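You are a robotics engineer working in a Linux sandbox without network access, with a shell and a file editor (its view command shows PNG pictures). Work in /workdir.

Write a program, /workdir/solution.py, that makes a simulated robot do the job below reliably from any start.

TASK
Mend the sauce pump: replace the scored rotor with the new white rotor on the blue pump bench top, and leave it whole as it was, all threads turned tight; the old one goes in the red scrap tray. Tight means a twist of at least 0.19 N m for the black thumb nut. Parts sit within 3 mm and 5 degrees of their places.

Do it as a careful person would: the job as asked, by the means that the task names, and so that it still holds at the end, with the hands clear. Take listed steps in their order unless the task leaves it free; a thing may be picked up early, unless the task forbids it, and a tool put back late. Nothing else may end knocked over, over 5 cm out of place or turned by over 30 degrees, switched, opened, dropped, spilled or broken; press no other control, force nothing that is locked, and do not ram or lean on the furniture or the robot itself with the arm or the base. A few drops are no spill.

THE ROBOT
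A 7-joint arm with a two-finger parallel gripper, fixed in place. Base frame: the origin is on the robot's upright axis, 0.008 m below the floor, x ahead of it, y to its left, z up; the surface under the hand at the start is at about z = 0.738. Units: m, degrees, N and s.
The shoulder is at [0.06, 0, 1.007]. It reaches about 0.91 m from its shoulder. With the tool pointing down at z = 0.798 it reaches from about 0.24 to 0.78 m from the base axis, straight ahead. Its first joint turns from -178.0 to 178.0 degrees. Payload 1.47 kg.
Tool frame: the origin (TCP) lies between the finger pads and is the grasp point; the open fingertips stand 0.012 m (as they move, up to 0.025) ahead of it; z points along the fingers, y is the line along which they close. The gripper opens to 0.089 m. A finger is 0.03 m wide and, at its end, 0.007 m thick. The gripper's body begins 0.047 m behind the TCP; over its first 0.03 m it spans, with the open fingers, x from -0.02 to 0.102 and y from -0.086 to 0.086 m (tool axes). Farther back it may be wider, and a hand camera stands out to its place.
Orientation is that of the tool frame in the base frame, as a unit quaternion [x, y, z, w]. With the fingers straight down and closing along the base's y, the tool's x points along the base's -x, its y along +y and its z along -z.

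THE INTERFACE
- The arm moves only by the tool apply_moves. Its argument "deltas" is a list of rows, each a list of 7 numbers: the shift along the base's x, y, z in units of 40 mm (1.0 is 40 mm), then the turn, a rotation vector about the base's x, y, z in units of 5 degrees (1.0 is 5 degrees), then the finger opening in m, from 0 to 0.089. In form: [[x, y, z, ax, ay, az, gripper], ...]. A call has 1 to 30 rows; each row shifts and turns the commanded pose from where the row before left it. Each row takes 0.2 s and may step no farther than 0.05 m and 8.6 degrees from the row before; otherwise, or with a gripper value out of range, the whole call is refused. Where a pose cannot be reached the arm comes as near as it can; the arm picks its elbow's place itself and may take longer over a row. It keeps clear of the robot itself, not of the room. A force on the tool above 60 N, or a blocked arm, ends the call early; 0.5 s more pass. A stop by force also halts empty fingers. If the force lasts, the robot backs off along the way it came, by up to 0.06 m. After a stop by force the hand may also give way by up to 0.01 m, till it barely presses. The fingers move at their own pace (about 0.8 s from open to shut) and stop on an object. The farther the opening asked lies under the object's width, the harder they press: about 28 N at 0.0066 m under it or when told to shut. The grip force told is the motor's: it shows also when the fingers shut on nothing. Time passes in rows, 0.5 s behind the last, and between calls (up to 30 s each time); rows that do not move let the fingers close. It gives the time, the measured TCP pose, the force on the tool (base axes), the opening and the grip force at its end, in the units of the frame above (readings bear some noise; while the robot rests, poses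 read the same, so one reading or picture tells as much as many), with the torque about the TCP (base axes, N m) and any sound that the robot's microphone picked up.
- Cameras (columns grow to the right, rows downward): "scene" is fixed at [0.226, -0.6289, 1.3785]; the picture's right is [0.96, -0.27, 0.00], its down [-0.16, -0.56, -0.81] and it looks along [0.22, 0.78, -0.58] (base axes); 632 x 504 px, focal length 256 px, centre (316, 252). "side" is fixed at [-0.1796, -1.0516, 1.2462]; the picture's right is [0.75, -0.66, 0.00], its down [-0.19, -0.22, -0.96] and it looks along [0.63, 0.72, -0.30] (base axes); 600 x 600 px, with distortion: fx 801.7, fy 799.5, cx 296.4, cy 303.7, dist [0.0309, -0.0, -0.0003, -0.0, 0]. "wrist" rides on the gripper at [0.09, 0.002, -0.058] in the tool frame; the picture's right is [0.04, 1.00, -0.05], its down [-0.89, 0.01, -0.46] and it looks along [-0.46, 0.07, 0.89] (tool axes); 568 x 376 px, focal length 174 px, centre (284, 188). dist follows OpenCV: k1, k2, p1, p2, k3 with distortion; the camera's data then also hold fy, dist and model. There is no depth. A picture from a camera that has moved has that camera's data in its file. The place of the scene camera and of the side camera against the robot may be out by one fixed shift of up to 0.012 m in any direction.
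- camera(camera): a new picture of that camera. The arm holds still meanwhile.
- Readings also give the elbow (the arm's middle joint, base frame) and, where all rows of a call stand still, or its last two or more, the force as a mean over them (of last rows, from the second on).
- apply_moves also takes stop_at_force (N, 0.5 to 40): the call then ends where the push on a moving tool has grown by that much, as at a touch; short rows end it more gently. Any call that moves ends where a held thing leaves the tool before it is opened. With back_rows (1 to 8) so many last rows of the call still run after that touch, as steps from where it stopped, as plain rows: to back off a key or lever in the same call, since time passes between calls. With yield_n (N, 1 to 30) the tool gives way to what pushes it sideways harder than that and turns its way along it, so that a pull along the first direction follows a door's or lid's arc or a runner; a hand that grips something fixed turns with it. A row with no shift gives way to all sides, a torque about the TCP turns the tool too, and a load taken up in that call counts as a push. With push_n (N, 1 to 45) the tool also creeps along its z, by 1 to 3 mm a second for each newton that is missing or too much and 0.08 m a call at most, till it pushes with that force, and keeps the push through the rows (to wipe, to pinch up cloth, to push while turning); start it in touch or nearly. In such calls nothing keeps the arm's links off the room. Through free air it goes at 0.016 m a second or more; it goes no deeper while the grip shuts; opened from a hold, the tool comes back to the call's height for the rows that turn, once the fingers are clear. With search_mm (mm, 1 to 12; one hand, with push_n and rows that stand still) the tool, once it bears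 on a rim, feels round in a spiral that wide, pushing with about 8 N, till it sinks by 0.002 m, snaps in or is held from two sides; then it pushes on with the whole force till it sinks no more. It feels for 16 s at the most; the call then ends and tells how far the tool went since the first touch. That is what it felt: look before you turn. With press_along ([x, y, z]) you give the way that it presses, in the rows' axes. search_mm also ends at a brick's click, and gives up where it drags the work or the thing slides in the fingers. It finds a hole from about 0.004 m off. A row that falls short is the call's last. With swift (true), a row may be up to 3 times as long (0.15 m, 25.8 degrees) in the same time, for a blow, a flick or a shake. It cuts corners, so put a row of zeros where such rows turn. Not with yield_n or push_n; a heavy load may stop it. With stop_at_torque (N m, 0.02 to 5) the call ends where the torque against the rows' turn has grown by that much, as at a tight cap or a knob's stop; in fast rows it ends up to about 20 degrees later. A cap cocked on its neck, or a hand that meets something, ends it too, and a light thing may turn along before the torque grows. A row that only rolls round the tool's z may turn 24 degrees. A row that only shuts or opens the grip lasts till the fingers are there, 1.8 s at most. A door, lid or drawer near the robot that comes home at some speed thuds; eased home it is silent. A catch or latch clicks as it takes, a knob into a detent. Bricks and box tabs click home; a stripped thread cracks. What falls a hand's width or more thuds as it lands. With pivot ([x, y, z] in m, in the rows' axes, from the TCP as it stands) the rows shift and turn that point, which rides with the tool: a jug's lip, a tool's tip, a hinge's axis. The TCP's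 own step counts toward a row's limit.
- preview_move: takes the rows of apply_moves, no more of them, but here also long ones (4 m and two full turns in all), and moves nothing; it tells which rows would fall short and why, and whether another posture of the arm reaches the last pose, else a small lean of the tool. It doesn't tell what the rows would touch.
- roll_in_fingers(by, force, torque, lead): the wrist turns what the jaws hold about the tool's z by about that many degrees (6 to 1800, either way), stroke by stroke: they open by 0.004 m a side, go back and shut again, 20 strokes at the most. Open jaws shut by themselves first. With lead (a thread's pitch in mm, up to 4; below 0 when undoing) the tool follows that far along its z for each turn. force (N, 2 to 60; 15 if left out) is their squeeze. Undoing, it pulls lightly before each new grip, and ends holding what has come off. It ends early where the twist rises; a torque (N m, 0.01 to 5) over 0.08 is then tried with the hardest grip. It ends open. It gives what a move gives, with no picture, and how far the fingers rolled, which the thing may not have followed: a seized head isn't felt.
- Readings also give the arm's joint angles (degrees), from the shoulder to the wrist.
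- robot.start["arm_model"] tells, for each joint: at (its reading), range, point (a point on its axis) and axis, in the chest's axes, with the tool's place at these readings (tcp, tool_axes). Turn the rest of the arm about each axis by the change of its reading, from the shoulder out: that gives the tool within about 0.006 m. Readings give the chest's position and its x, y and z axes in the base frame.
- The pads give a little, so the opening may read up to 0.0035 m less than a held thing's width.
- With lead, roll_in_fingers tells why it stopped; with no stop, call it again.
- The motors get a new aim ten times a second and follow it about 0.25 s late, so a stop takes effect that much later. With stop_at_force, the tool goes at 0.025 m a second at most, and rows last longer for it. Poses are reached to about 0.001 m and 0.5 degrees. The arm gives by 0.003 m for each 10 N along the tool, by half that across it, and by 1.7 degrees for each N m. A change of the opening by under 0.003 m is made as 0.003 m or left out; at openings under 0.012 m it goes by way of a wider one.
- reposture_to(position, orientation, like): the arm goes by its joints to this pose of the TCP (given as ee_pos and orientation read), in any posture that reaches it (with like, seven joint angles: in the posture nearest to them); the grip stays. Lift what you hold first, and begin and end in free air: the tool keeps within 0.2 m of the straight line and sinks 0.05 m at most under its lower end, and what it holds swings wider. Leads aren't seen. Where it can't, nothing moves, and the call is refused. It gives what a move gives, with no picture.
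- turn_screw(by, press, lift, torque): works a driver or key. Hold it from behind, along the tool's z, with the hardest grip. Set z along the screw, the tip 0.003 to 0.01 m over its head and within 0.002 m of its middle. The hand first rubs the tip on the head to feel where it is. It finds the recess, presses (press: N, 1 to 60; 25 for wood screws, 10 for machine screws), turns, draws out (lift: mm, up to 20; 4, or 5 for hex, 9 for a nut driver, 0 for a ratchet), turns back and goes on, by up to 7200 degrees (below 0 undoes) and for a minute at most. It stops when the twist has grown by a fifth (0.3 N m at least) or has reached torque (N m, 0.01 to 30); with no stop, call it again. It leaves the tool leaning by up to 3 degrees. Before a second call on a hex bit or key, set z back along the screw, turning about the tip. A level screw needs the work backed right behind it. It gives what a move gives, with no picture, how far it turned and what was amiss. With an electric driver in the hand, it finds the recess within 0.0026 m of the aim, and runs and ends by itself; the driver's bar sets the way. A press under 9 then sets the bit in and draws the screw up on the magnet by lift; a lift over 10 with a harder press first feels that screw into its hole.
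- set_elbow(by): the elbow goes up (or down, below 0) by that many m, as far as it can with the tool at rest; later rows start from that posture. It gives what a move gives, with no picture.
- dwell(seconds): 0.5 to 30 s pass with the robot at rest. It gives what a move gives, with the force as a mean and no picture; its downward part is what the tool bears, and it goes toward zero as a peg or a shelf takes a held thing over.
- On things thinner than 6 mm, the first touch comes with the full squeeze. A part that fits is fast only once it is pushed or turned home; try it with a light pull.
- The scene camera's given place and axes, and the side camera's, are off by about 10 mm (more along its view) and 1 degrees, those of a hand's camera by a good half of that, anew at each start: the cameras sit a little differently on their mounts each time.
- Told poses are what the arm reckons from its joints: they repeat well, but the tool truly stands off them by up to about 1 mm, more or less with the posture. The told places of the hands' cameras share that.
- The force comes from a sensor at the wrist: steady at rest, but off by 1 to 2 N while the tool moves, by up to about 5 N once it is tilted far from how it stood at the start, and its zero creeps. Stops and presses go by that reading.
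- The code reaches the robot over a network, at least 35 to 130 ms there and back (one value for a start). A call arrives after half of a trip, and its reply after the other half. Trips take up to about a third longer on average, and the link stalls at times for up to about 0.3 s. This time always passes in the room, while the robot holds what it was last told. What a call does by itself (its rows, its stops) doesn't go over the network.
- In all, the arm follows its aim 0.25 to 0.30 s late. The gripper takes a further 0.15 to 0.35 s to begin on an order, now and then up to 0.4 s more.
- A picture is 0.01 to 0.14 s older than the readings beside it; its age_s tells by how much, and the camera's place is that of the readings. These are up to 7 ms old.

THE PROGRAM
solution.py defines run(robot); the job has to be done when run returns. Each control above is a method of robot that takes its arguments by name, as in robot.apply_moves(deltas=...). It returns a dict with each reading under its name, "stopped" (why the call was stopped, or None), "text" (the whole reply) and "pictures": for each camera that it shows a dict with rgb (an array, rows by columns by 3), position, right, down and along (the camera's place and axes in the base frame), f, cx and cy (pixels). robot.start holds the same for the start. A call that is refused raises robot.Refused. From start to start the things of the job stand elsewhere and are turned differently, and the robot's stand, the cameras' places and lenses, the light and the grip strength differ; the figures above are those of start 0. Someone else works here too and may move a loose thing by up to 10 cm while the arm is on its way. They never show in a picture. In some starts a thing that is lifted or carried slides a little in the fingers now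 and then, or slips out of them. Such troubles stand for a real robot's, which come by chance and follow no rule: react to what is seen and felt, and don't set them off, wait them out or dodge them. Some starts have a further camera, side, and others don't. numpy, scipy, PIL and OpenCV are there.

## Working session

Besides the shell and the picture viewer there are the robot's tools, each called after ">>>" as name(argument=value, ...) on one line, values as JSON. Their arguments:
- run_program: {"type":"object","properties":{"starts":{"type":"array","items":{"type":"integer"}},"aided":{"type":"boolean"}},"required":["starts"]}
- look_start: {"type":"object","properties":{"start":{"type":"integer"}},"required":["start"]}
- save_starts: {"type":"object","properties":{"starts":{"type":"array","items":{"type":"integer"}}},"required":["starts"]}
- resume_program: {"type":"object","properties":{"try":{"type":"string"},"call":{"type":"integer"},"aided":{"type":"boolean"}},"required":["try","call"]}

Start 0 reads:
clock: 0.0
ee_pos: [0.4607, -0.2384, 1.0865]
orientation: [0.0, 1.0, 0.0, 0.0]
force: [-0.1, 0.1, 0.0]
torque: [-0.01, -0.01, 0.0]
opening: 0.0888
gripper_force: 0.1
joint angles: [-31.8, -2.3, 1.0, 99.9, 0.0, 82.4, 149.2]
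elbow: [0.0951, -0.0209, 1.3022]
chest position: [-0.0, 0.0002, 1.0069]
chest axes: [[1.0, -0.0003, 0.0], [0.0003, 1.0, 0.0], [0.0, 0.0, 1.0]]
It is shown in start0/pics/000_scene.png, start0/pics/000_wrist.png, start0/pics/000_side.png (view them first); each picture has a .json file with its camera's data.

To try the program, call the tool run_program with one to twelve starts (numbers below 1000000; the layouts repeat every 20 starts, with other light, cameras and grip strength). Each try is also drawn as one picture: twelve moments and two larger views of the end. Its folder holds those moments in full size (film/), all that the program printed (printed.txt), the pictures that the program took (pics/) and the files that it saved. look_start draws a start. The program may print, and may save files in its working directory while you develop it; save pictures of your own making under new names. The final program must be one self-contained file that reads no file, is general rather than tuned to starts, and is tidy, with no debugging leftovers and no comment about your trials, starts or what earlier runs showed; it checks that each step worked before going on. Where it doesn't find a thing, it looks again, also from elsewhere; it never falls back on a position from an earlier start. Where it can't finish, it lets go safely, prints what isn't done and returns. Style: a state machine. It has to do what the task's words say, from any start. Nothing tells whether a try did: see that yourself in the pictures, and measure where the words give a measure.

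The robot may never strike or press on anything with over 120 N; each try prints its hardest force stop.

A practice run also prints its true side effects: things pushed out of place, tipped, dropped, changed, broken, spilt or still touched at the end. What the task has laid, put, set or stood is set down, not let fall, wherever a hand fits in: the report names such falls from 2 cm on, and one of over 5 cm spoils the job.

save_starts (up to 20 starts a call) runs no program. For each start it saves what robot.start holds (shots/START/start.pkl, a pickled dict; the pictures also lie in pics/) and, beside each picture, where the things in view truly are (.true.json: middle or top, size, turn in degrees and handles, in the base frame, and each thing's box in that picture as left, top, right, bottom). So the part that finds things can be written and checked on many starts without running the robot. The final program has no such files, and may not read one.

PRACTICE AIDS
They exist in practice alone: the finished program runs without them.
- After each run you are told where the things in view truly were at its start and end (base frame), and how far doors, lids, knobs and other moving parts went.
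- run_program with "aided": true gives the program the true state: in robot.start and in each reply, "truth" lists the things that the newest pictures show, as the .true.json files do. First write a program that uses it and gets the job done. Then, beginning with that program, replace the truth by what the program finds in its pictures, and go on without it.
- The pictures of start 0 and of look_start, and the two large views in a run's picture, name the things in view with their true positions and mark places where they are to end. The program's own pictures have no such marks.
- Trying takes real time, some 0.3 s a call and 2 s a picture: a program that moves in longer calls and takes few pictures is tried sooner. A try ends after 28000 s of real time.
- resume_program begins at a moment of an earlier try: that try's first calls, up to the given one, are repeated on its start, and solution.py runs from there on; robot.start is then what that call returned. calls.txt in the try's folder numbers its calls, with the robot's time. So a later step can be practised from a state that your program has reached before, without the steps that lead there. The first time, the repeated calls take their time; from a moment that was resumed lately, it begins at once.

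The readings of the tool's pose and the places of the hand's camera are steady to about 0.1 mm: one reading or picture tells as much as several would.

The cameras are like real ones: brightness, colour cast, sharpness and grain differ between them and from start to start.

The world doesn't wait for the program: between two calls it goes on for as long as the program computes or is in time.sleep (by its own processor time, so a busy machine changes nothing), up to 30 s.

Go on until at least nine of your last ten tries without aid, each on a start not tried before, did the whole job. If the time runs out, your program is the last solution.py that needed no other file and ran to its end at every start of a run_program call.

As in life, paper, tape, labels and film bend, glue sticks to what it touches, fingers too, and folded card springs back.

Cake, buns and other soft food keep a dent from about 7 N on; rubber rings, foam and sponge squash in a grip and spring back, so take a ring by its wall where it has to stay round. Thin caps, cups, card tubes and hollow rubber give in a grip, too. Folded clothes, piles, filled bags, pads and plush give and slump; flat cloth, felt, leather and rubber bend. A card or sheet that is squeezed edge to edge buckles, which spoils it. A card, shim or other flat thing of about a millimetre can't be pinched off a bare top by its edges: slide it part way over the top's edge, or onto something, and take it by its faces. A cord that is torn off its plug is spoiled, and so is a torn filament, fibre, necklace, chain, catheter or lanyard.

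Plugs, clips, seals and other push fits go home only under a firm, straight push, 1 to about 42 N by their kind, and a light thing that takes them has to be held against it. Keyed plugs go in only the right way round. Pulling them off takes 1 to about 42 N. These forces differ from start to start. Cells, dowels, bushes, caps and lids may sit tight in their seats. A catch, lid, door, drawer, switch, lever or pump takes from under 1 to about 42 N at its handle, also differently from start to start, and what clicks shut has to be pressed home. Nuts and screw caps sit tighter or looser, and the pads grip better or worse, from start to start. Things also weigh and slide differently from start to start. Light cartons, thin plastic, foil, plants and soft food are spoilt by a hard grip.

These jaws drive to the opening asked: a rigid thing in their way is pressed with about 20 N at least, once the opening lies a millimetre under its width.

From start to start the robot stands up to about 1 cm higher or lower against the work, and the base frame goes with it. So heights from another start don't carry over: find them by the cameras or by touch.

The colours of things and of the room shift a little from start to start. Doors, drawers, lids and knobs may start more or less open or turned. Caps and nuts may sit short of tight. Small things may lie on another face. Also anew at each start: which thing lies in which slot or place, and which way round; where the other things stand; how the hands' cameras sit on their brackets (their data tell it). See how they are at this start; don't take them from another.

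```bash
cd /workdir; ls -laR . | head -50; cat start0/pics/*.json
```

```text
.:
total 16
drwxr-xr-x  4 agent agent 4096 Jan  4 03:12 .
drwxr-xr-x 22 root  root  4096 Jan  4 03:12 ..
drwxr-xr-x  2 agent agent 4096 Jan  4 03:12 pics
drwxr-xr-x  3 agent agent 4096 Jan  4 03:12 start0

./pics:
total 8
drwxr-xr-x 2 agent agent 4096 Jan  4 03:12 .
drwxr-xr-x 4 agent agent 4096 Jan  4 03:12 ..

./start0:
total 12
drwxr-xr-x 3 agent agent 4096 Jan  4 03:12 .
drwxr-xr-x 4 agent agent 4096 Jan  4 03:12 ..
drwxr-xr-x 2 agent agent 4096 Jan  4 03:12 pics

./start0/pics:
total 1196
drwxr-xr-x 2 agent agent   4096 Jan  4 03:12 .
drwxr-xr-x 3 agent agent   4096 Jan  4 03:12 ..
-rw-r--r-- 1 agent agent    197 Jan  1  1970 000_scene.json
-rw-r--r-- 1 agent agent 449092 Jan  1  1970 000_scene.png
-rw-r--r-- 1 agent agent    272 Jan  1  1970 000_side.json
-rw-r--r-- 1 agent agent 458530 Jan  1  1970 000_side.png
-rw-r--r-- 1 agent agent    197 Jan  1  1970 000_wrist.json
-rw-r--r-- 1 agent agent 291791 Jan  1  1970 000_wrist.png
{"position": [0.226, -0.6289, 1.3785], "right": [0.9617, -0.2741, 0.0], "down": [-0.1599, -0.561, -0.8123], "along": [0.2226, 0.7812, -0.5833], "f": 255.5, "cx": 316.0, "cy": 252.0, "age_s": 0.091}{"position": [-0.1796, -1.0516, 1.2462], "right": [0.754, -0.6569, 0.0], "down": [-0.194, -0.2226, -0.9554], "along": [0.6276, 0.7204, -0.2953], "f": 801.7, "cx": 296.4, "cy": 303.7, "fy": 799.5, "dist": [0.0309, -0.0, -0.0003, -0.0, 0], "model": "radial", "age_s": 0.092}{"position": [0.3707, -0.2372, 1.1443], "right": [-0.0443, 0.9975, 0.054], "down": [0.8895, 0.0147, 0.4566], "along": [0.4547, 0.0683, -0.8881], "f": 173.5, "cx": 284.0, "cy": 188.0, "age_s": 0.04}
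```

View /workdir/start0/pics/000_scene.png

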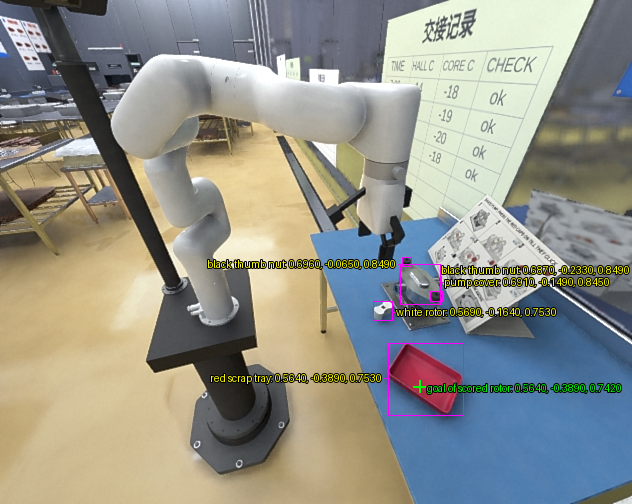

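View /workdir/start0/pics/000_wrist.png

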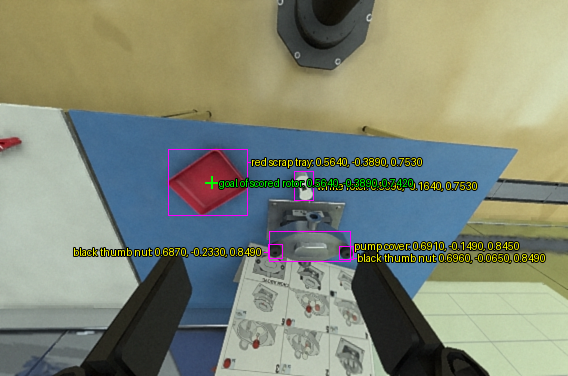

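View /workdir/start0/pics/000_side.png

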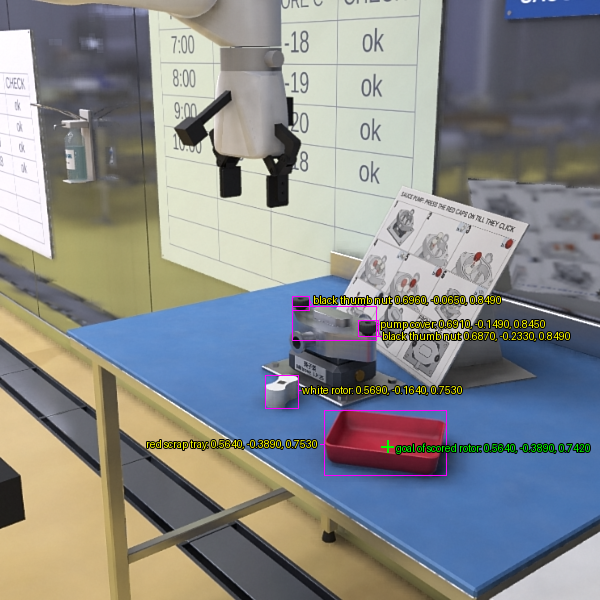

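>>> save_starts(starts=[0,1,2,3,4,5,6,7,8,9,10,11,12,13,14,15,16,17,18,19])

```text
shots/0: start.pkl, pics/000_scene.true.json, pics/000_wrist.true.json, pics/000_side.true.json
shots/1: start.pkl, pics/000_scene.true.json, pics/000_wrist.true.json, pics/000_side.true.json
shots/2: start.pkl, pics/000_scene.true.json, pics/000_wrist.true.json, pics/000_side.true.json
shots/3: start.pkl, pics/000_scene.true.json, pics/000_wrist.true.json, pics/000_side.true.json
shots/4: start.pkl, pics/000_scene.true.json, pics/000_wrist.true.json, pics/000_side.true.json
shots/5: start.pkl, pics/000_scene.true.json, pics/000_wrist.true.json, pics/000_side.true.json
shots/6: start.pkl, pics/000_scene.true.json, pics/000_wrist.true.json, pics/000_side.true.json
shots/7: start.pkl, pics/000_scene.true.json, pics/000_wrist.true.json, pics/000_side.true.json
shots/8: start.pkl, pics/000_scene.true.json, pics/000_wrist.true.json, pics/000_side.true.json
shots/9: start.pkl, pics/000_scene.true.json, pics/000_wrist.true.json, pics/000_side.true.json
shots/10: start.pkl, pics/000_scene.true.json, pics/000_wrist.true.json, pics/000_side.true.json
shots/11: start.pkl, pics/000_scene.true.json, pics/000_wrist.true.json, pics/000_side.true.json
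shots/12: start.pkl, pics/000_scene.true.json, pics/000_wrist.true.json, pics/000_side.true.json
shots/13: start.pkl, pics/000_scene.true.json, pics/000_wrist.true.json, pics/000_side.true.json
shots/14: start.pkl, pics/000_scene.true.json, pics/000_wrist.true.json, pics/000_side.true.json
shots/15: start.pkl, pics/000_scene.true.json, pics/000_wrist.true.json, pics/000_side.true.json
shots/16: start.pkl, pics/000_scene.true.json, pics/000_wrist.true.json, pics/000_side.true.json
shots/17: start.pkl, pics/000_scene.true.json, pics/000_wrist.true.json, pics/000_side.true.json
shots/18: start.pkl, pics/000_scene.true.json, pics/000_wrist.true.json, pics/000_side.true.json
shots/19: start.pkl, pics/000_scene.true.json, pics/000_wrist.true.json, pics/000_side.true.json
```

```bash
cd /workdir; ls -R shots | head -40; cat shots/0/pics/*.true.json; nproc; free -g; python3 -c "import cv2, scipy, numpy, sys; print(cv2.__version__, scipy.__version__, numpy.__version__, sys.version)"; pip list 2>/dev/null
```

```text
shots:
0
1
10
11
12
13
14
15
16
17
18
19
2
3
4
5
6
7
8
9

shots/0:
pics
start.pkl

shots/0/pics:
000_scene.json
000_scene.png
000_scene.true.json
000_side.json
000_side.png
000_side.true.json
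000_wrist.json
000_wrist.png
000_wrist.true.json

shots/1:
pics
start.pkl
{"time_s": 0.0, "things": [{"name": "white rotor", "centre": [0.569, -0.164, 0.753], "size": [0.067, 0.033, 0.03], "yaw": 20.0, "tilt": 0, "foot_top_z": [0.738, 0.768], "box": [373, 301, 392, 320]}, {"name": "pump cover", "centre": [0.691, -0.149, 0.845], "size": [0.196, 0.092, 0.02], "yaw": -93.0, "tilt": 0, "foot_top_z": [0.835, 0.854], "box": [400, 264, 440, 304]}, {"name": "black thumb nut", "centre": [0.696, -0.065, 0.849], "size": [0.03, 0.03, 0.018], "yaw": 20.0, "tilt": 0, "foot_top_z": [0.84, 0.858], "box": [402, 257, 411, 266]}, {"name": "black thumb nut", "centre": [0.687, -0.233, 0.849], "size": [0.03, 0.03, 0.018], "yaw": 127.0, "tilt": 0, "foot_top_z": [0.84, 0.858], "box": [430, 291, 442, 301]}, {"name": "scrap tray", "top": [0.564, -0.389, 0.742], "size": [0.136, 0.101], "yaw": 124.0}, {"name": "red scrap tray", "centre": [0.564, -0.389, 0.753], "size": [0.15, 0.115, 0.03], "yaw": 124.0, "tilt": 0, "foot_top_z": [0.738, 0.768], "box": [388, 343, 463, 415]}]}{"time_s": 0.0, "things": [{"name": "white rotor", "centre": [0.569, -0.164, 0.753], "size": [0.067, 0.033, 0.03], "yaw": 20.0, "tilt": 0, "foot_top_z": [0.738, 0.768], "box": [265, 375, 298, 408]}, {"name": "pump cover", "centre": [0.691, -0.149, 0.845], "size": [0.196, 0.092, 0.02], "yaw": -93.0, "tilt": 0, "foot_top_z": [0.835, 0.854], "box": [292, 306, 376, 340]}, {"name": "black thumb nut", "centre": [0.696, -0.065, 0.849], "size": [0.03, 0.03, 0.018], "yaw": 20.0, "tilt": 0, "foot_top_z": [0.84, 0.858], "box": [292, 296, 309, 310]}, {"name": "black thumb nut", "centre": [0.687, -0.233, 0.849], "size": [0.03, 0.03, 0.018], "yaw": 127.0, "tilt": 0, "foot_top_z": [0.84, 0.858], "box": [358, 320, 378, 336]}, {"name": "scrap tray",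 "top": [0.564, -0.389, 0.742], "size": [0.136, 0.101], "yaw": 124.0}, {"name": "red scrap tray", "centre": [0.564, -0.389, 0.753], "size": [0.15, 0.115, 0.03], "yaw": 124.0, "tilt": 0, "foot_top_z": [0.738, 0.768], "box": [324, 410, 446, 475]}]}{"time_s": 0.0, "things": [{"name": "white rotor", "centre": [0.569, -0.164, 0.753], "size": [0.067, 0.033, 0.03], "yaw": 20.0, "tilt": 0, "foot_top_z": [0.738, 0.768], "box": [294, 171, 313, 200]}, {"name": "pump cover", "centre": [0.691, -0.149, 0.845], "size": [0.196, 0.092, 0.02], "yaw": -93.0, "tilt": 0, "foot_top_z": [0.835, 0.854], "box": [269, 231, 350, 261]}, {"name": "black thumb nut", "centre": [0.696, -0.065, 0.849], "size": [0.03, 0.03, 0.018], "yaw": 20.0, "tilt": 0, "foot_top_z": [0.84, 0.858], "box": [339, 246, 353, 259]}, {"name": "black thumb nut", "centre": [0.687, -0.233, 0.849], "size": [0.03, 0.03, 0.018], "yaw": 127.0, "tilt": 0, "foot_top_z": [0.84, 0.858], "box": [268, 244, 282, 258]}, {"name": "scrap tray", "top": [0.564, -0.389, 0.742], "size": [0.136, 0.101], "yaw": 124.0}, {"name": "red scrap tray", "centre": [0.564, -0.389, 0.753], "size": [0.15, 0.115, 0.03], "yaw": 124.0, "tilt": 0, "foot_top_z": [0.738, 0.768], "box": [168, 149, 247, 215]}]}2
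               total        used        free      shared  buff/cache   available
Mem:               3           0           3           0           0           3
Swap:              0           0           0
4.12.0 1.16.1 2.3.5 3.13.15 (main, Aug  5 2026, 12:25:43) [GCC 15.3.0]
```

```bash
cd /workdir; cat > t0.py <<'E'
import pickle, json, numpy as np
for s in range(20):
    d=pickle.load(open(f'shots/{s}/start.pkl','rb'))
    if s==0:
        for k,v in d.items():
            if k!='pictures': print(k,v)
        for k,v in d['pictures'].items(): print(k,{a:(b if a!='rgb' else b.shape) for a,b in v.items()})
    print('---',s,d['ee_pos'],d['orientation'],{k:(v['rgb'].shape,round(v['f'])) for k,v in d['pictures'].items()}, d['pictures']['scene']['position'], d.get('joint angles'))
    seen=set()
    for c in ['scene','wrist','side']:
        for t in json.load(open(f'shots/{s}/pics/000_{c}.true.json'))['things']:
            k=(t['name'],str(t.get('centre')))
            if k in seen: continue
            seen.add(k)
            print('   ',{a:b for a,b in t.items() if a!='box'})
E
python3 t0.py
```

```text
stopped None
text clock: 0.0
ee_pos: [0.4607, -0.2384, 1.0865]
orientation: [0.0, 1.0, 0.0, 0.0]
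force: [-0.1, 0.1, 0.0]
torque: [-0.01, -0.01, 0.0]
opening: 0.0888
gripper_force: 0.1
joint angles: [-31.8, -2.3, 1.0, 99.9, 0.0, 82.4, 149.2]
elbow: [0.0951, -0.0209, 1.3022]
chest position: [-0.0, 0.0002, 1.0069]
chest axes: [[1.0, -0.0003, 0.0], [0.0003, 1.0, 0.0], [0.0, 0.0, 1.0]]
clock 0.0
ee_pos [0.4607, -0.2384, 1.0865]
orientation [0.0, 1.0, 0.0, 0.0]
force [-0.1, 0.1, 0.0]
torque [-0.01, -0.01, 0.0]
opening 0.0888
gripper_force 0.1
joint angles [-31.8, -2.3, 1.0, 99.9, 0.0, 82.4, 149.2]
elbow [0.0951, -0.0209, 1.3022]
chest position [-0.0, 0.0002, 1.0069]
chest axes [[1.0, -0.0003, 0.0], [0.0003, 1.0, 0.0], [0.0, 0.0, 1.0]]
arm_model {'at': [-31.79, -2.31, 1.04, 99.93, 0.03, 82.39, 149.24], 'range': [[-175.0, 175.0], [-116.0, 118.0], [-175.0, 175.0], [-3.0, 181.0], [-175.0, 175.0], [-95.0, 178.0], [-175.0, 175.0]], 'point': [[0.06, 0.0, 0.0], [0.06, 0.0, 0.0], [0.0499, 0.0062, 0.2928], [0.095, -0.0206, 0.2949], [0.3956, -0.1994, 0.3263], [0.3956, -0.1994, 0.3263], [0.4609, -0.2383, 0.2293]], 'axis': [[0.0, 0.0, 1.0], [0.5269, 0.85, 0.0], [-0.0343, 0.0213, 0.9992], [0.5113, 0.8594, -0.0007], [0.8518, -0.5069, -0.1325], [0.5114, 0.8593, -0.0001], [-0.0002, -0.0001, -1.0]], 'slides': [False, False, False, False, False, False, False], 'tcp': [0.4609, -0.2383, 0.0795], 'tool_axes': [[-1.0, -0.0001, 0.0002], [-0.0001, 1.0, -0.0001], [-0.0002, -0.0001, -1.0]]}
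scene {'position': array([ 0.226 , -0.6289,  1.3785]), 'right': array([ 0.9617, -0.2741,  0.    ]), 'down': array([-0.1599, -0.561 , -0.8123]), 'along': array([ 0.2226,  0.7812, -0.5833]), 'f': 255.5, 'cx': 316.0, 'cy': 252.0, 'age_s': 0.091, 'rgb': (504, 632, 3)}
wrist {'position': array([ 0.3707, -0.2372,  1.1443]), 'right': array([-0.0443,  0.9975,  0.054 ]), 'down': array([0.8895, 0.0147, 0.4566]), 'along': array([ 0.4547,  0.0683, -0.8881]), 'f': 173.5, 'cx': 284.0, 'cy': 188.0, 'age_s': 0.04, 'rgb': (376, 568, 3)}
side {'position': array([-0.1796, -1.0516,  1.2462]), 'right': array([ 0.754 , -0.6569,  0.    ]), 'down': array([-0.194 , -0.2226, -0.9554]), 'along': array([ 0.6276,  0.7204, -0.2953]), 'f': 801.7, 'cx': 296.4, 'cy': 303.7, 'fy': 799.5, 'dist': array([ 0.0309, -0.    , -0.0003, -0.    ,  0.    ]), 'model': 'radial', 'age_s': 0.092, 'rgb': (600, 600, 3)}
--- 0 [0.4607, -0.2384, 1.0865] [0.0, 1.0, 0.0, 0.0] {'scene': ((504, 632, 3), 256), 'wrist': ((376, 568, 3), 174), 'side': ((600, 600, 3), 802)} [ 0.226  -0.6289  1.3785] [-31.8, -2.3, 1.0, 99.9, 0.0, 82.4, 149.2]
    {'name': 'white rotor', 'centre': [0.569, -0.164, 0.753], 'size': [0.067, 0.033, 0.03], 'yaw': 20.0, 'tilt': 0, 'foot_top_z': [0.738, 0.768]}
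    {'name': 'pump cover', 'centre': [0.691, -0.149, 0.845], 'size': [0.196, 0.092, 0.02], 'yaw': -93.0, 'tilt': 0, 'foot_top_z': [0.835, 0.854]}
    {'name': 'black thumb nut', 'centre': [0.696, -0.065, 0.849], 'size': [0.03, 0.03, 0.018], 'yaw': 20.0, 'tilt': 0, 'foot_top_z': [0.84, 0.858]}
    {'name': 'black thumb nut', 'centre': [0.687, -0.233, 0.849], 'size': [0.03, 0.03, 0.018], 'yaw': 127.0, 'tilt': 0, 'foot_top_z': [0.84, 0.858]}
    {'name': 'scrap tray', 'top': [0.564, -0.389, 0.742], 'size': [0.136, 0.101], 'yaw': 124.0}
    {'name': 'red scrap tray', 'centre': [0.564, -0.389, 0.753], 'size': [0.15, 0.115, 0.03], 'yaw': 124.0, 'tilt': 0, 'foot_top_z': [0.738, 0.768]}
--- 1 [0.2418, 0.4393, 1.0767] [0.002, 1.0, -0.001, 0.0] {'scene': ((504, 632, 3), 328), 'wrist': ((376, 568, 3), 153), 'side': ((600, 600, 3), 574)} [0.3959 0.4904 1.3684] [67.1, -0.6, 0.4, 99.6, 0.0, 81.1, -112.3]
    {'name': 'white rotor', 'centre': [0.564, 0.101, 0.752], 'size': [0.067, 0.033, 0.03], 'yaw': -119.0, 'tilt': 0, 'foot_top_z': [0.737, 0.767]}
    {'name': 'pump cover', 'centre': [0.404, 0.383, 0.844], 'size': [0.196, 0.092, 0.02], 'yaw': -41.0, 'tilt': 0, 'foot_top_z': [0.834, 0.853]}
    {'name': 'black thumb nut', 'centre': [0.341, 0.439, 0.847], 'size': [0.03, 0.03, 0.018], 'yaw': -41.0, 'tilt': 0, 'foot_top_z': [0.838, 0.856]}
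    {'name': 'black thumb nut', 'centre': [0.467, 0.327, 0.848], 'size': [0.03, 0.03, 0.018], 'yaw': 117.0, 'tilt': 0, 'foot_top_z': [0.839, 0.857]}
    {'name': 'scrap tray', 'top': [0.4, 0.208, 0.741], 'size': [0.136, 0.101], 'yaw': -12.0}
    {'name': 'red scrap tray', 'centre': [0.4, 0.208, 0.752], 'size': [0.15, 0.115, 0.03], 'yaw': -12.0, 'tilt': 0, 'foot_top_z': [0.737, 0.767]}
--- 2 [0.3503, 0.4026, 1.0963] [0.0, 1.0, 0.0, 0.0] {'scene': ((504, 632, 3), 259), 'wrist': ((376, 568, 3), 156), 'side': ((600, 600, 3), 826)} [0.4008 0.6323 1.5192] [53.7, 4.0, 0.6, 91.0, 0.0, 85.0, -125.8]
    {'name': 'white rotor', 'centre': [0.537, 0.145, 0.739], 'size': [0.067, 0.033, 0.03], 'yaw': 57.0, 'tilt': 0, 'foot_top_z': [0.724, 0.754]}
    {'name': 'pump cover', 'centre': [0.586, 0.349, 0.83], 'size': [0.196, 0.092, 0.02], 'yaw': -49.0, 'tilt': 0, 'foot_top_z': [0.82, 0.84]}
    {'name': 'black thumb nut', 'centre': [0.532, 0.412, 0.834], 'size': [0.03, 0.03, 0.018], 'yaw': -49.0, 'tilt': 0, 'foot_top_z': [0.825, 0.843]}
    {'name': 'black thumb nut', 'centre': [0.641, 0.285, 0.834], 'size': [0.03, 0.03, 0.018], 'yaw': -49.0, 'tilt': 0, 'foot_top_z': [0.825, 0.843]}
    {'name': 'scrap tray', 'top': [0.691, 0.145, 0.728], 'size': [0.136, 0.101], 'yaw': 111.0}
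--- 3 [0.2856, -0.32, 1.1101] [0.0, 1.0, 0.0, -0.001] {'scene': ((504, 632, 3), 221), 'wrist': ((376, 568, 3), 164), 'side': ((600, 600, 3), 617)} [ 0.4    -0.6365  1.3631] [-55.4, -16.1, 0.5, 110.0, 0.1, 86.2, 125.1]
    {'name': 'white rotor', 'centre': [0.059, -0.726, 0.746], 'size': [0.067, 0.033, 0.03], 'yaw': 52.0, 'tilt': 0, 'foot_top_z': [0.731, 0.761]}
    {'name': 'pump cover', 'centre': [0.379, -0.499, 0.837], 'size': [0.196, 0.092, 0.02], 'yaw': -129.0, 'tilt': 0, 'foot_top_z': [0.827, 0.847]}
    {'name': 'black thumb nut', 'centre': [0.431, -0.433, 0.841], 'size': [0.03, 0.03, 0.018], 'yaw': -129.0, 'tilt': 0, 'foot_top_z': [0.832, 0.85]}
    {'name': 'black thumb nut', 'centre': [0.326, -0.564, 0.843], 'size': [0.03, 0.03, 0.018], 'yaw': -152.0, 'tilt': 0, 'foot_top_z': [0.834, 0.852]}
    {'name': 'scrap tray', 'top': [0.25, -0.62, 0.735], 'size': [0.136, 0.101], 'yaw': -30.0}
--- 4 [-0.1607, 0.357, 1.0653] [0.001, 1.0, -0.001, 0.0] {'scene': ((504, 632, 3), 300), 'wrist': ((376, 568, 3), 177), 'side': ((600, 600, 3), 651)} [0.0556 0.4959 1.5163] [137.4, -11.9, -14.0, 113.0, -2.9, 78.7, -55.6]
    {'name': 'white rotor', 'centre': [0.335, 0.571, 0.741], 'size': [0.067, 0.033, 0.03], 'yaw': 101.0, 'tilt': 0, 'foot_top_z': [0.726, 0.756]}
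    {'name': 'pump cover', 'centre': [0.153, 0.636, 0.833], 'size': [0.196, 0.092, 0.02], 'yaw': -5.0, 'tilt': 0, 'foot_top_z': [0.823, 0.843]}
    {'name': 'black thumb nut', 'centre': [0.07, 0.643, 0.836], 'size': [0.03, 0.03, 0.018], 'yaw': -5.0, 'tilt': 0, 'foot_top_z': [0.827, 0.845]}
    {'name': 'black thumb nut', 'centre': [0.237, 0.629, 0.839], 'size': [0.03, 0.03, 0.018], 'yaw': -24.0, 'tilt': 0, 'foot_top_z': [0.83, 0.848]}
    {'name': 'scrap tray', 'top': [0.493, 0.528, 0.73], 'size': [0.136, 0.101], 'yaw': 3.0}
--- 5 [0.4473, -0.1181, 1.0413] [0.0, 1.0, 0.0, 0.0] {'scene': ((504, 632, 3), 230), 'wrist': ((376, 568, 3), 172), 'side': ((600, 600, 3), 810)} [ 0.0624 -0.6426  1.3576] [-43.5, -15.8, 23.3, 119.6, 6.4, 75.0, 157.3]
    {'name': 'white rotor', 'centre': [0.093, -0.75, 0.74], 'size': [0.067, 0.033, 0.03], 'yaw': 119.0, 'tilt': 0, 'foot_top_z': [0.725, 0.755]}
    {'name': 'pump cover', 'centre': [0.378, -0.553, 0.831], 'size': [0.196, 0.092, 0.02], 'yaw': -138.0, 'tilt': 0, 'foot_top_z': [0.821, 0.841]}
    {'name': 'black thumb nut', 'centre': [0.44, -0.498, 0.837], 'size': [0.03, 0.03, 0.018], 'yaw': 111.0, 'tilt': 0, 'foot_top_z': [0.828, 0.846]}
    {'name': 'black thumb nut', 'centre': [0.315, -0.609, 0.835], 'size': [0.03, 0.03, 0.018], 'yaw': -138.0, 'tilt': 0, 'foot_top_z': [0.826, 0.844]}
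    {'name': 'scrap tray', 'top': [0.151, -0.625, 0.729], 'size': [0.136, 0.101], 'yaw': 35.0}
--- 6 [0.3687, -0.0601, 1.1164] [-0.001, 1.0, 0.0, 0.0] {'scene': ((504, 632, 3), 260), 'wrist': ((376, 568, 3), 163), 'side': ((600, 600, 3), 826)} [ 0.2178 -0.6317  1.3755] [-100.7, -63.0, 42.2, 116.2, 40.6, 113.1, 120.1]
    {'name': 'white rotor', 'centre': [0.482, -0.002, 0.754], 'size': [0.067, 0.033, 0.03], 'yaw': 141.0, 'tilt': 0, 'foot_top_z': [0.739, 0.769]}
    {'name': 'pump cover', 'centre': [0.65, 0.061, 0.846], 'size': [0.196, 0.092, 0.02], 'yaw': -89.0, 'tilt': 0, 'foot_top_z': [0.836, 0.855]}
    {'name': 'black thumb nut', 'centre': [0.648, 0.145, 0.849], 'size': [0.03, 0.03, 0.018], 'yaw': -89.0, 'tilt': 0, 'foot_top_z': [0.84, 0.858]}
    {'name': 'black thumb nut', 'centre': [0.652, -0.023, 0.849], 'size': [0.03, 0.03, 0.018], 'yaw': -89.0, 'tilt': 0, 'foot_top_z': [0.84, 0.858]}
    {'name': 'scrap tray', 'top': [0.627, -0.162, 0.743], 'size': [0.136, 0.101], 'yaw': 137.0}
--- 7 [0.2885, 0.3125, 1.0466] [-0.001, 1.0, 0.0, 0.001] {'scene': ((504, 632, 3), 289), 'wrist': ((376, 568, 3), 150), 'side': ((600, 600, 3), 716)} [0.3992 0.491  1.3614] [53.2, -18.0, 0.6, 122.1, 0.1, 75.7, -126.3]
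    {'name': 'white rotor', 'centre': [0.643, 0.121, 0.746], 'size': [0.067, 0.033, 0.03], 'yaw': 99.0, 'tilt': 0, 'foot_top_z': [0.731, 0.761]}
    {'name': 'pump cover', 'centre': [0.508, 0.387, 0.837], 'size': [0.196, 0.092, 0.02], 'yaw': -39.0, 'tilt': 0, 'foot_top_z': [0.827, 0.847]}
    {'name': 'black thumb nut', 'centre': [0.443, 0.44, 0.843], 'size': [0.03, 0.03, 0.018], 'yaw': 162.0, 'tilt': 0, 'foot_top_z': [0.834, 0.852]}
    {'name': 'black thumb nut', 'centre': [0.573, 0.334, 0.841], 'size': [0.03, 0.03, 0.018], 'yaw': -39.0, 'tilt': 0, 'foot_top_z': [0.832, 0.85]}
    {'name': 'scrap tray', 'top': [0.523, 0.199, 0.735], 'size': [0.136, 0.101], 'yaw': 180.0}
    {'name': 'red scrap tray', 'centre': [0.523, 0.199, 0.746], 'size': [0.15, 0.115, 0.03], 'yaw': 180.0, 'tilt': 0, 'foot_top_z': [0.731, 0.761]}
--- 8 [0.4322, -0.3136, 1.0235] [0.001, 1.0, 0.0, 0.0] {'scene': ((504, 632, 3), 285), 'wrist': ((376, 568, 3), 150), 'side': ((600, 600, 3), 826)} [0.2254 0.4793 1.3678] [-36.6, 1.6, -3.6, 105.7, 0.1, 72.7, 139.9]
    {'name': 'white rotor', 'centre': [0.561, -0.435, 0.743], 'size': [0.067, 0.033, 0.03], 'yaw': 73.0, 'tilt': 0, 'foot_top_z': [0.728, 0.758]}
    {'name': 'pump cover', 'centre': [0.56, 0.006, 0.835], 'size': [0.196, 0.092, 0.02], 'yaw': -89.0, 'tilt': 0, 'foot_top_z': [0.825, 0.844]}
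    {'name': 'black thumb nut', 'centre': [0.558, 0.09, 0.838], 'size': [0.03, 0.03, 0.018], 'yaw': -89.0, 'tilt': 0, 'foot_top_z': [0.829, 0.847]}
    {'name': 'black thumb nut', 'centre': [0.562, -0.078, 0.838], 'size': [0.03, 0.03, 0.018], 'yaw': -89.0, 'tilt': 0, 'foot_top_z': [0.829, 0.847]}
    {'name': 'scrap tray', 'top': [0.459, -0.208, 0.732], 'size': [0.136, 0.101], 'yaw': -27.0}
    {'name': 'red scrap tray', 'centre': [0.459, -0.208, 0.743], 'size': [0.15, 0.115, 0.03], 'yaw': -27.0, 'tilt': 0, 'foot_top_z': [0.728, 0.758]}
    {'name': 'red peg', 'centre': [0.491, -0.64, 0.737], 'size': [0.084, 0.023, 0.017], 'yaw': -16.0, 'tilt': 0, 'foot_top_z': [0.728, 0.745]}
--- 9 [0.1732, 0.3666, 1.055] [0.0, 1.0, 0.0, 0.0] {'scene': ((504, 632, 3), 255), 'wrist': ((376, 568, 3), 166), 'side': ((600, 600, 3), 802)} [0.3911 0.4913 1.5163] [72.6, -18.6, 0.2, 121.2, 0.1, 77.3, -107.2]
    {'name': 'white rotor', 'centre': [0.587, 0.156, 0.739], 'size': [0.067, 0.033, 0.03], 'yaw': 35.0, 'tilt': 0, 'foot_top_z': [0.724, 0.754]}
    {'name': 'pump cover', 'centre': [0.542, 0.301, 0.831], 'size': [0.196, 0.092, 0.02], 'yaw': -51.0, 'tilt': 0, 'foot_top_z': [0.821, 0.84]}
    {'name': 'black thumb nut', 'centre': [0.489, 0.366, 0.835], 'size': [0.03, 0.03, 0.018], 'yaw': -150.0, 'tilt': 0, 'foot_top_z': [0.826, 0.844]}
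    {'name': 'black thumb nut', 'centre': [0.594, 0.235, 0.834], 'size': [0.03, 0.03, 0.018], 'yaw': -51.0, 'tilt': 0, 'foot_top_z': [0.825, 0.843]}
    {'name': 'scrap tray', 'top': [0.441, 0.204, 0.728], 'size': [0.136, 0.101], 'yaw': -57.0}
    {'name': 'red scrap tray', 'centre': [0.441, 0.204, 0.739], 'size': [0.15, 0.115, 0.03], 'yaw': -57.0, 'tilt': 0, 'foot_top_z': [0.724, 0.754]}
--- 10 [0.1999, -0.3174, 1.0576] [0.0, 1.0, 0.0, 0.001] {'scene': ((504, 632, 3), 294), 'wrist': ((376, 568, 3), 158), 'side': ((600, 600, 3), 643)} [ 0.3924 -0.6373  1.3561] [-66.0, -25.8, -0.2, 126.8, 0.0, 79.0, 113.9]
    {'name': 'white rotor', 'centre': [0.301, -0.495, 0.738], 'size': [0.067, 0.033, 0.03], 'yaw': -18.0, 'tilt': 0, 'foot_top_z': [0.723, 0.753]}
    {'name': 'pump cover', 'centre': [0.456, -0.493, 0.829], 'size': [0.196, 0.092, 0.02], 'yaw': -136.0, 'tilt': 0, 'foot_top_z': [0.819, 0.839]}
    {'name': 'black thumb nut', 'centre': [0.517, -0.434, 0.833], 'size': [0.03, 0.03, 0.018], 'yaw': -136.0, 'tilt': 0, 'foot_top_z': [0.824, 0.842]}
    {'name': 'black thumb nut', 'centre': [0.396, -0.551, 0.833], 'size': [0.03, 0.03, 0.018], 'yaw': -136.0, 'tilt': 0, 'foot_top_z': [0.824, 0.842]}
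    {'name': 'scrap tray', 'top': [0.168, -0.667, 0.727], 'size': [0.136, 0.101], 'yaw': 116.0}
--- 11 [0.2089, 0.319, 1.1284] [0.001, 1.0, -0.002, -0.002] {'scene': ((504, 632, 3), 306), 'wrist': ((376, 568, 3), 150), 'side': ((600, 600, 3), 735)} [0.3972 0.4932 1.5201] [65.0, -22.8, -0.1, 112.7, 0.1, 90.4, -115.0]
    {'name': 'white rotor', 'centre': [0.761, 0.094, 0.745], 'size': [0.067, 0.033, 0.03], 'yaw': 81.0, 'tilt': 0, 'foot_top_z': [0.73, 0.76]}
    {'name': 'pump cover', 'centre': [0.542, 0.382, 0.836], 'size': [0.196, 0.092, 0.02], 'yaw': -50.0, 'tilt': 0, 'foot_top_z': [0.827, 0.846]}
    {'name': 'black thumb nut', 'centre': [0.488, 0.447, 0.84], 'size': [0.03, 0.03, 0.018], 'yaw': -50.0, 'tilt': 0, 'foot_top_z': [0.831, 0.849]}
    {'name': 'black thumb nut', 'centre': [0.596, 0.318, 0.84], 'size': [0.03, 0.03, 0.018], 'yaw': -50.0, 'tilt': 0, 'foot_top_z': [0.831, 0.849]}
    {'name': 'scrap tray', 'top': [0.603, 0.186, 0.734], 'size': [0.136, 0.101], 'yaw': -133.0}
--- 12 [0.2027, 0.4895, 1.1213] [0.0, 1.0, 0.0, 0.0] {'scene': ((504, 632, 3), 295), 'wrist': ((376, 568, 3), 170), 'side': ((600, 600, 3), 646)} [0.389  0.6499 1.5268] [73.5, 7.7, 0.3, 82.2, 0.0, 90.0, -106.2]
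    {'name': 'white rotor', 'centre': [0.246, 0.642, 0.751], 'size': [0.067, 0.033, 0.03], 'yaw': 131.0, 'tilt': 0, 'foot_top_z': [0.736, 0.766]}
    {'name': 'pump cover', 'centre': [0.077, 0.632, 0.842], 'size': [0.196, 0.092, 0.02], 'yaw': 3.0, 'tilt': 0, 'foot_top_z': [0.832, 0.852]}
    {'name': 'black thumb nut', 'centre': [-0.007, 0.627, 0.846], 'size': [0.03, 0.03, 0.018], 'yaw': 3.0, 'tilt': 0, 'foot_top_z': [0.837, 0.855]}
    {'name': 'black thumb nut', 'centre': [0.16, 0.636, 0.848], 'size': [0.03, 0.03, 0.018], 'yaw': -132.0, 'tilt': 0, 'foot_top_z': [0.839, 0.857]}
    {'name': 'scrap tray', 'top': [0.386, 0.567, 0.74], 'size': [0.136, 0.101], 'yaw': -139.0}
    {'name': 'red scrap tray', 'centre': [0.386, 0.567, 0.751], 'size': [0.15, 0.115, 0.03], 'yaw': -139.0, 'tilt': 0, 'foot_top_z': [0.736, 0.766]}
--- 13 [0.3714, 0.1242, 1.0724] [0.0, 1.0, -0.001, 0.0] {'scene': ((504, 632, 3), 227), 'wrist': ((376, 568, 3), 170), 'side': ((600, 600, 3), 558)} [0.2335 0.493  1.5334] [70.6, -36.4, -35.0, 125.1, -20.0, 86.4, -137.5]
    {'name': 'white rotor', 'centre': [0.362, 0.353, 0.755], 'size': [0.067, 0.033, 0.03], 'yaw': -45.0, 'tilt': 0, 'foot_top_z': [0.74, 0.77]}
    {'name': 'pump cover', 'centre': [0.307, 0.578, 0.846], 'size': [0.196, 0.092, 0.02], 'yaw': -43.0, 'tilt': 0, 'foot_top_z': [0.836, 0.856]}
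    {'name': 'black thumb nut', 'centre': [0.246, 0.635, 0.852], 'size': [0.03, 0.03, 0.018], 'yaw': -175.0, 'tilt': 0, 'foot_top_z': [0.843, 0.861]}
    {'name': 'black thumb nut', 'centre': [0.369, 0.521, 0.851], 'size': [0.03, 0.03, 0.018], 'yaw': 40.0, 'tilt': 0, 'foot_top_z': [0.842, 0.86]}
    {'name': 'scrap tray', 'top': [0.495, 0.42, 0.744], 'size': [0.136, 0.101], 'yaw': 80.0}
--- 14 [0.4259, 0.1712, 1.0308] [-0.003, 1.0, -0.001, 0.002] {'scene': ((504, 632, 3), 260), 'wrist': ((376, 568, 3), 175), 'side': ((600, 600, 3), 826)} [ 0.0692 -0.4858  1.3792] [86.2, -25.4, -51.1, 120.8, -20.3, 76.6, -137.5]
    {'name': 'white rotor', 'centre': [0.644, -0.312, 0.751], 'size': [0.067, 0.033, 0.03], 'yaw': 51.0, 'tilt': 0, 'foot_top_z': [0.736, 0.766]}
    {'name': 'pump cover', 'centre': [0.637, 0.03, 0.842], 'size': [0.196, 0.092, 0.02], 'yaw': -83.0, 'tilt': 0, 'foot_top_z': [0.833, 0.852]}
    {'name': 'black thumb nut', 'centre': [0.628, 0.114, 0.847], 'size': [0.03, 0.03, 0.018], 'yaw': 128.0, 'tilt': 0, 'foot_top_z': [0.838, 0.856]}
    {'name': 'black thumb nut', 'centre': [0.647, -0.053, 0.848], 'size': [0.03, 0.03, 0.018], 'yaw': -39.0, 'tilt': 0, 'foot_top_z': [0.839, 0.857]}
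    {'name': 'scrap tray', 'top': [0.68, -0.176, 0.74], 'size': [0.136, 0.101], 'yaw': 20.0}
--- 15 [0.3228, -0.3461, 1.0813] [0.001, 1.0, 0.001, 0.0] {'scene': ((504, 632, 3), 307), 'wrist': ((376, 568, 3), 172), 'side': ((600, 600, 3), 750)} [0.0585 0.4815 1.5217] [-53.0, -8.6, 0.2, 107.5, 0.0, 81.2, 127.2]
    {'name': 'white rotor', 'centre': [0.546, -0.304, 0.739], 'size': [0.067, 0.033, 0.03], 'yaw': -174.0, 'tilt': 0, 'foot_top_z': [0.724, 0.754]}
    {'name': 'pump cover', 'centre': [0.711, -0.083, 0.83], 'size': [0.196, 0.092, 0.02], 'yaw': -92.0, 'tilt': 0, 'foot_top_z': [0.82, 0.84]}
    {'name': 'black thumb nut', 'centre': [0.714, 0.001, 0.834], 'size': [0.03, 0.03, 0.018], 'yaw': -92.0, 'tilt': 0, 'foot_top_z': [0.825, 0.843]}
    {'name': 'black thumb nut', 'centre': [0.708, -0.167, 0.834], 'size': [0.03, 0.03, 0.018], 'yaw': -92.0, 'tilt': 0, 'foot_top_z': [0.825, 0.843]}
    {'name': 'scrap tray', 'top': [0.701, -0.299, 0.728], 'size': [0.136, 0.101], 'yaw': 73.0}
--- 16 [0.021, -0.3859, 1.0937] [-0.001, 1.0, 0.0, 0.0] {'scene': ((504, 632, 3), 289), 'wrist': ((376, 568, 3), 165), 'side': ((600, 600, 3), 826)} [ 0.3953 -0.64    1.5204] [-95.8, -17.3, 0.0, 113.8, 0.0, 83.5, 84.1]
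    {'name': 'white rotor', 'centre': [0.22, -0.676, 0.744], 'size': [0.067, 0.033, 0.03], 'yaw': -117.0, 'tilt': 0, 'foot_top_z': [0.729, 0.759]}
    {'name': 'pump cover', 'centre': [0.495, -0.438, 0.835], 'size': [0.196, 0.092, 0.02], 'yaw': -137.0, 'tilt': 0, 'foot_top_z': [0.826, 0.845]}
    {'name': 'black thumb nut', 'centre': [0.557, -0.382, 0.84], 'size': [0.03, 0.03, 0.018], 'yaw': -173.0, 'tilt': 0, 'foot_top_z': [0.831, 0.849]}
    {'name': 'black thumb nut', 'centre': [0.433, -0.495, 0.839], 'size': [0.03, 0.03, 0.018], 'yaw': -137.0, 'tilt': 0, 'foot_top_z': [0.83, 0.848]}
    {'name': 'scrap tray', 'top': [0.35, -0.584, 0.733], 'size': [0.136, 0.101], 'yaw': -19.0}
--- 17 [0.0774, 0.4293, 1.0533] [-0.001, 1.0, 0.0, 0.0] {'scene': ((504, 632, 3), 267), 'wrist': ((376, 568, 3), 158), 'side': ((600, 600, 3), 592)} [0.396  0.6464 1.525 ] [87.4, -9.7, 0.3, 113.2, 0.0, 76.5, -92.4]
    {'name': 'white rotor', 'centre': [0.726, 0.135, 0.751], 'size': [0.067, 0.033, 0.03], 'yaw': -141.0, 'tilt': 0, 'foot_top_z': [0.736, 0.766]}
    {'name': 'pump cover', 'centre': [0.522, 0.449, 0.842], 'size': [0.196, 0.092, 0.02], 'yaw': -50.0, 'tilt': 0, 'foot_top_z': [0.832, 0.852]}
    {'name': 'black thumb nut', 'centre': [0.468, 0.514, 0.846], 'size': [0.03, 0.03, 0.018], 'yaw': -50.0, 'tilt': 0, 'foot_top_z': [0.837, 0.855]}
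    {'name': 'black thumb nut', 'centre': [0.576, 0.385, 0.847], 'size': [0.03, 0.03, 0.018], 'yaw': 117.0, 'tilt': 0, 'foot_top_z': [0.838, 0.856]}
    {'name': 'scrap tray', 'top': [0.597, 0.267, 0.74], 'size': [0.136, 0.101], 'yaw': 68.0}
--- 18 [0.4669, 0.2589, 1.1236] [0.0, 1.0, -0.001, 0.0] {'scene': ((504, 632, 3), 326), 'wrist': ((376, 568, 3), 153), 'side': ((600, 600, 3), 843)} [0.2359 0.4902 1.3661] [24.1, 2.1, 8.6, 88.8, -0.4, 89.2, -147.2]
    {'name': 'white rotor', 'centre': [0.688, 0.168, 0.745], 'size': [0.067, 0.033, 0.03], 'yaw': 72.0, 'tilt': 0, 'foot_top_z': [0.73, 0.76]}
    {'name': 'pump cover', 'centre': [0.509, 0.468, 0.836], 'size': [0.196, 0.092, 0.02], 'yaw': -43.0, 'tilt': 0, 'foot_top_z': [0.826, 0.846]}
    {'name': 'black thumb nut', 'centre': [0.448, 0.526, 0.84], 'size': [0.03, 0.03, 0.018], 'yaw': 76.0, 'tilt': 0, 'foot_top_z': [0.831, 0.849]}
    {'name': 'black thumb nut', 'centre': [0.57, 0.411, 0.841], 'size': [0.03, 0.03, 0.018], 'yaw': -119.0, 'tilt': 0, 'foot_top_z': [0.832, 0.85]}
    {'name': 'scrap tray', 'top': [0.7, 0.346, 0.734], 'size': [0.136, 0.101], 'yaw': -132.0}
--- 19 [0.3694, 0.1682, 1.08] [0.0, 1.0, 0.0, 0.0] {'scene': ((504, 632, 3), 265), 'wrist': ((376, 568, 3), 168), 'side': ((600, 600, 3), 826)} [0.0702 0.6393 1.538 ] [62.8, -28.0, -26.1, 121.8, -12.0, 83.9, -139.4]
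    {'name': 'white rotor', 'centre': [0.558, 0.092, 0.752], 'size': [0.067, 0.033, 0.03], 'yaw': -147.0, 'tilt': 0, 'foot_top_z': [0.737, 0.767]}
    {'name': 'pump cover', 'centre': [0.493, 0.297, 0.843], 'size': [0.196, 0.092, 0.02], 'yaw': -49.0, 'tilt': 0, 'foot_top_z': [0.833, 0.853]}
    {'name': 'black thumb nut', 'centre': [0.438, 0.361, 0.847], 'size': [0.03, 0.03, 0.018], 'yaw': -49.0, 'tilt': 0, 'foot_top_z': [0.838, 0.856]}
    {'name': 'black thumb nut', 'centre': [0.547, 0.234, 0.847], 'size': [0.03, 0.03, 0.018], 'yaw': -49.0, 'tilt': 0, 'foot_top_z': [0.838, 0.856]}
    {'name': 'scrap tray', 'top': [0.7, 0.129, 0.741], 'size': [0.136, 0.101], 'yaw': -116.0}
```

```bash
cd /workdir; cat > mont.py <<'E'
import cv2, numpy as np, sys
def mont(files, cols, scale=1.0, labels=None):
    ims=[cv2.imread(f) if isinstance(f,str) else f for f in files]
    ims=[cv2.resize(i,None,fx=scale,fy=scale,interpolation=cv2.INTER_CUBIC if scale>1 else cv2.INTER_AREA) for i in ims]
    h=max(i.shape[0] for i in ims); w=max(i.shape[1] for i in ims)
    rows=(len(ims)+cols-1)//cols
    out=np.zeros((rows*h,cols*w,3),np.uint8)
    for k,i in enumerate(ims):
        r,c=divmod(k,cols)
        out[r*h:r*h+i.shape[0],c*w:c*w+i.shape[1]]=i
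        cv2.putText(out,str(labels[k] if labels else k),(c*w+5,r*h+18),0,0.6,(0,255,255),2)
    return out
E
mkdir -p v; python3 -c "
from mont import *
for cam in ['scene','wrist','side']:
  for a in (0,10):
    cv2.imwrite(f'v/{cam}{a}.png',mont([f'shots/{s}/pics/000_{cam}.png' for s in range(a,a+10)],4 if cam!='wrist' else 3,0.8 if cam!='wrist' else 1,list(range(a,a+10))))
im=cv2.imread('shots/0/pics/000_side.png')[170:490,240:560]
cv2.imwrite('v/a.png',cv2.resize(im,None,fx=4,fy=4,interpolation=cv2.INTER_CUBIC))
"
```

```text
(no output)
```

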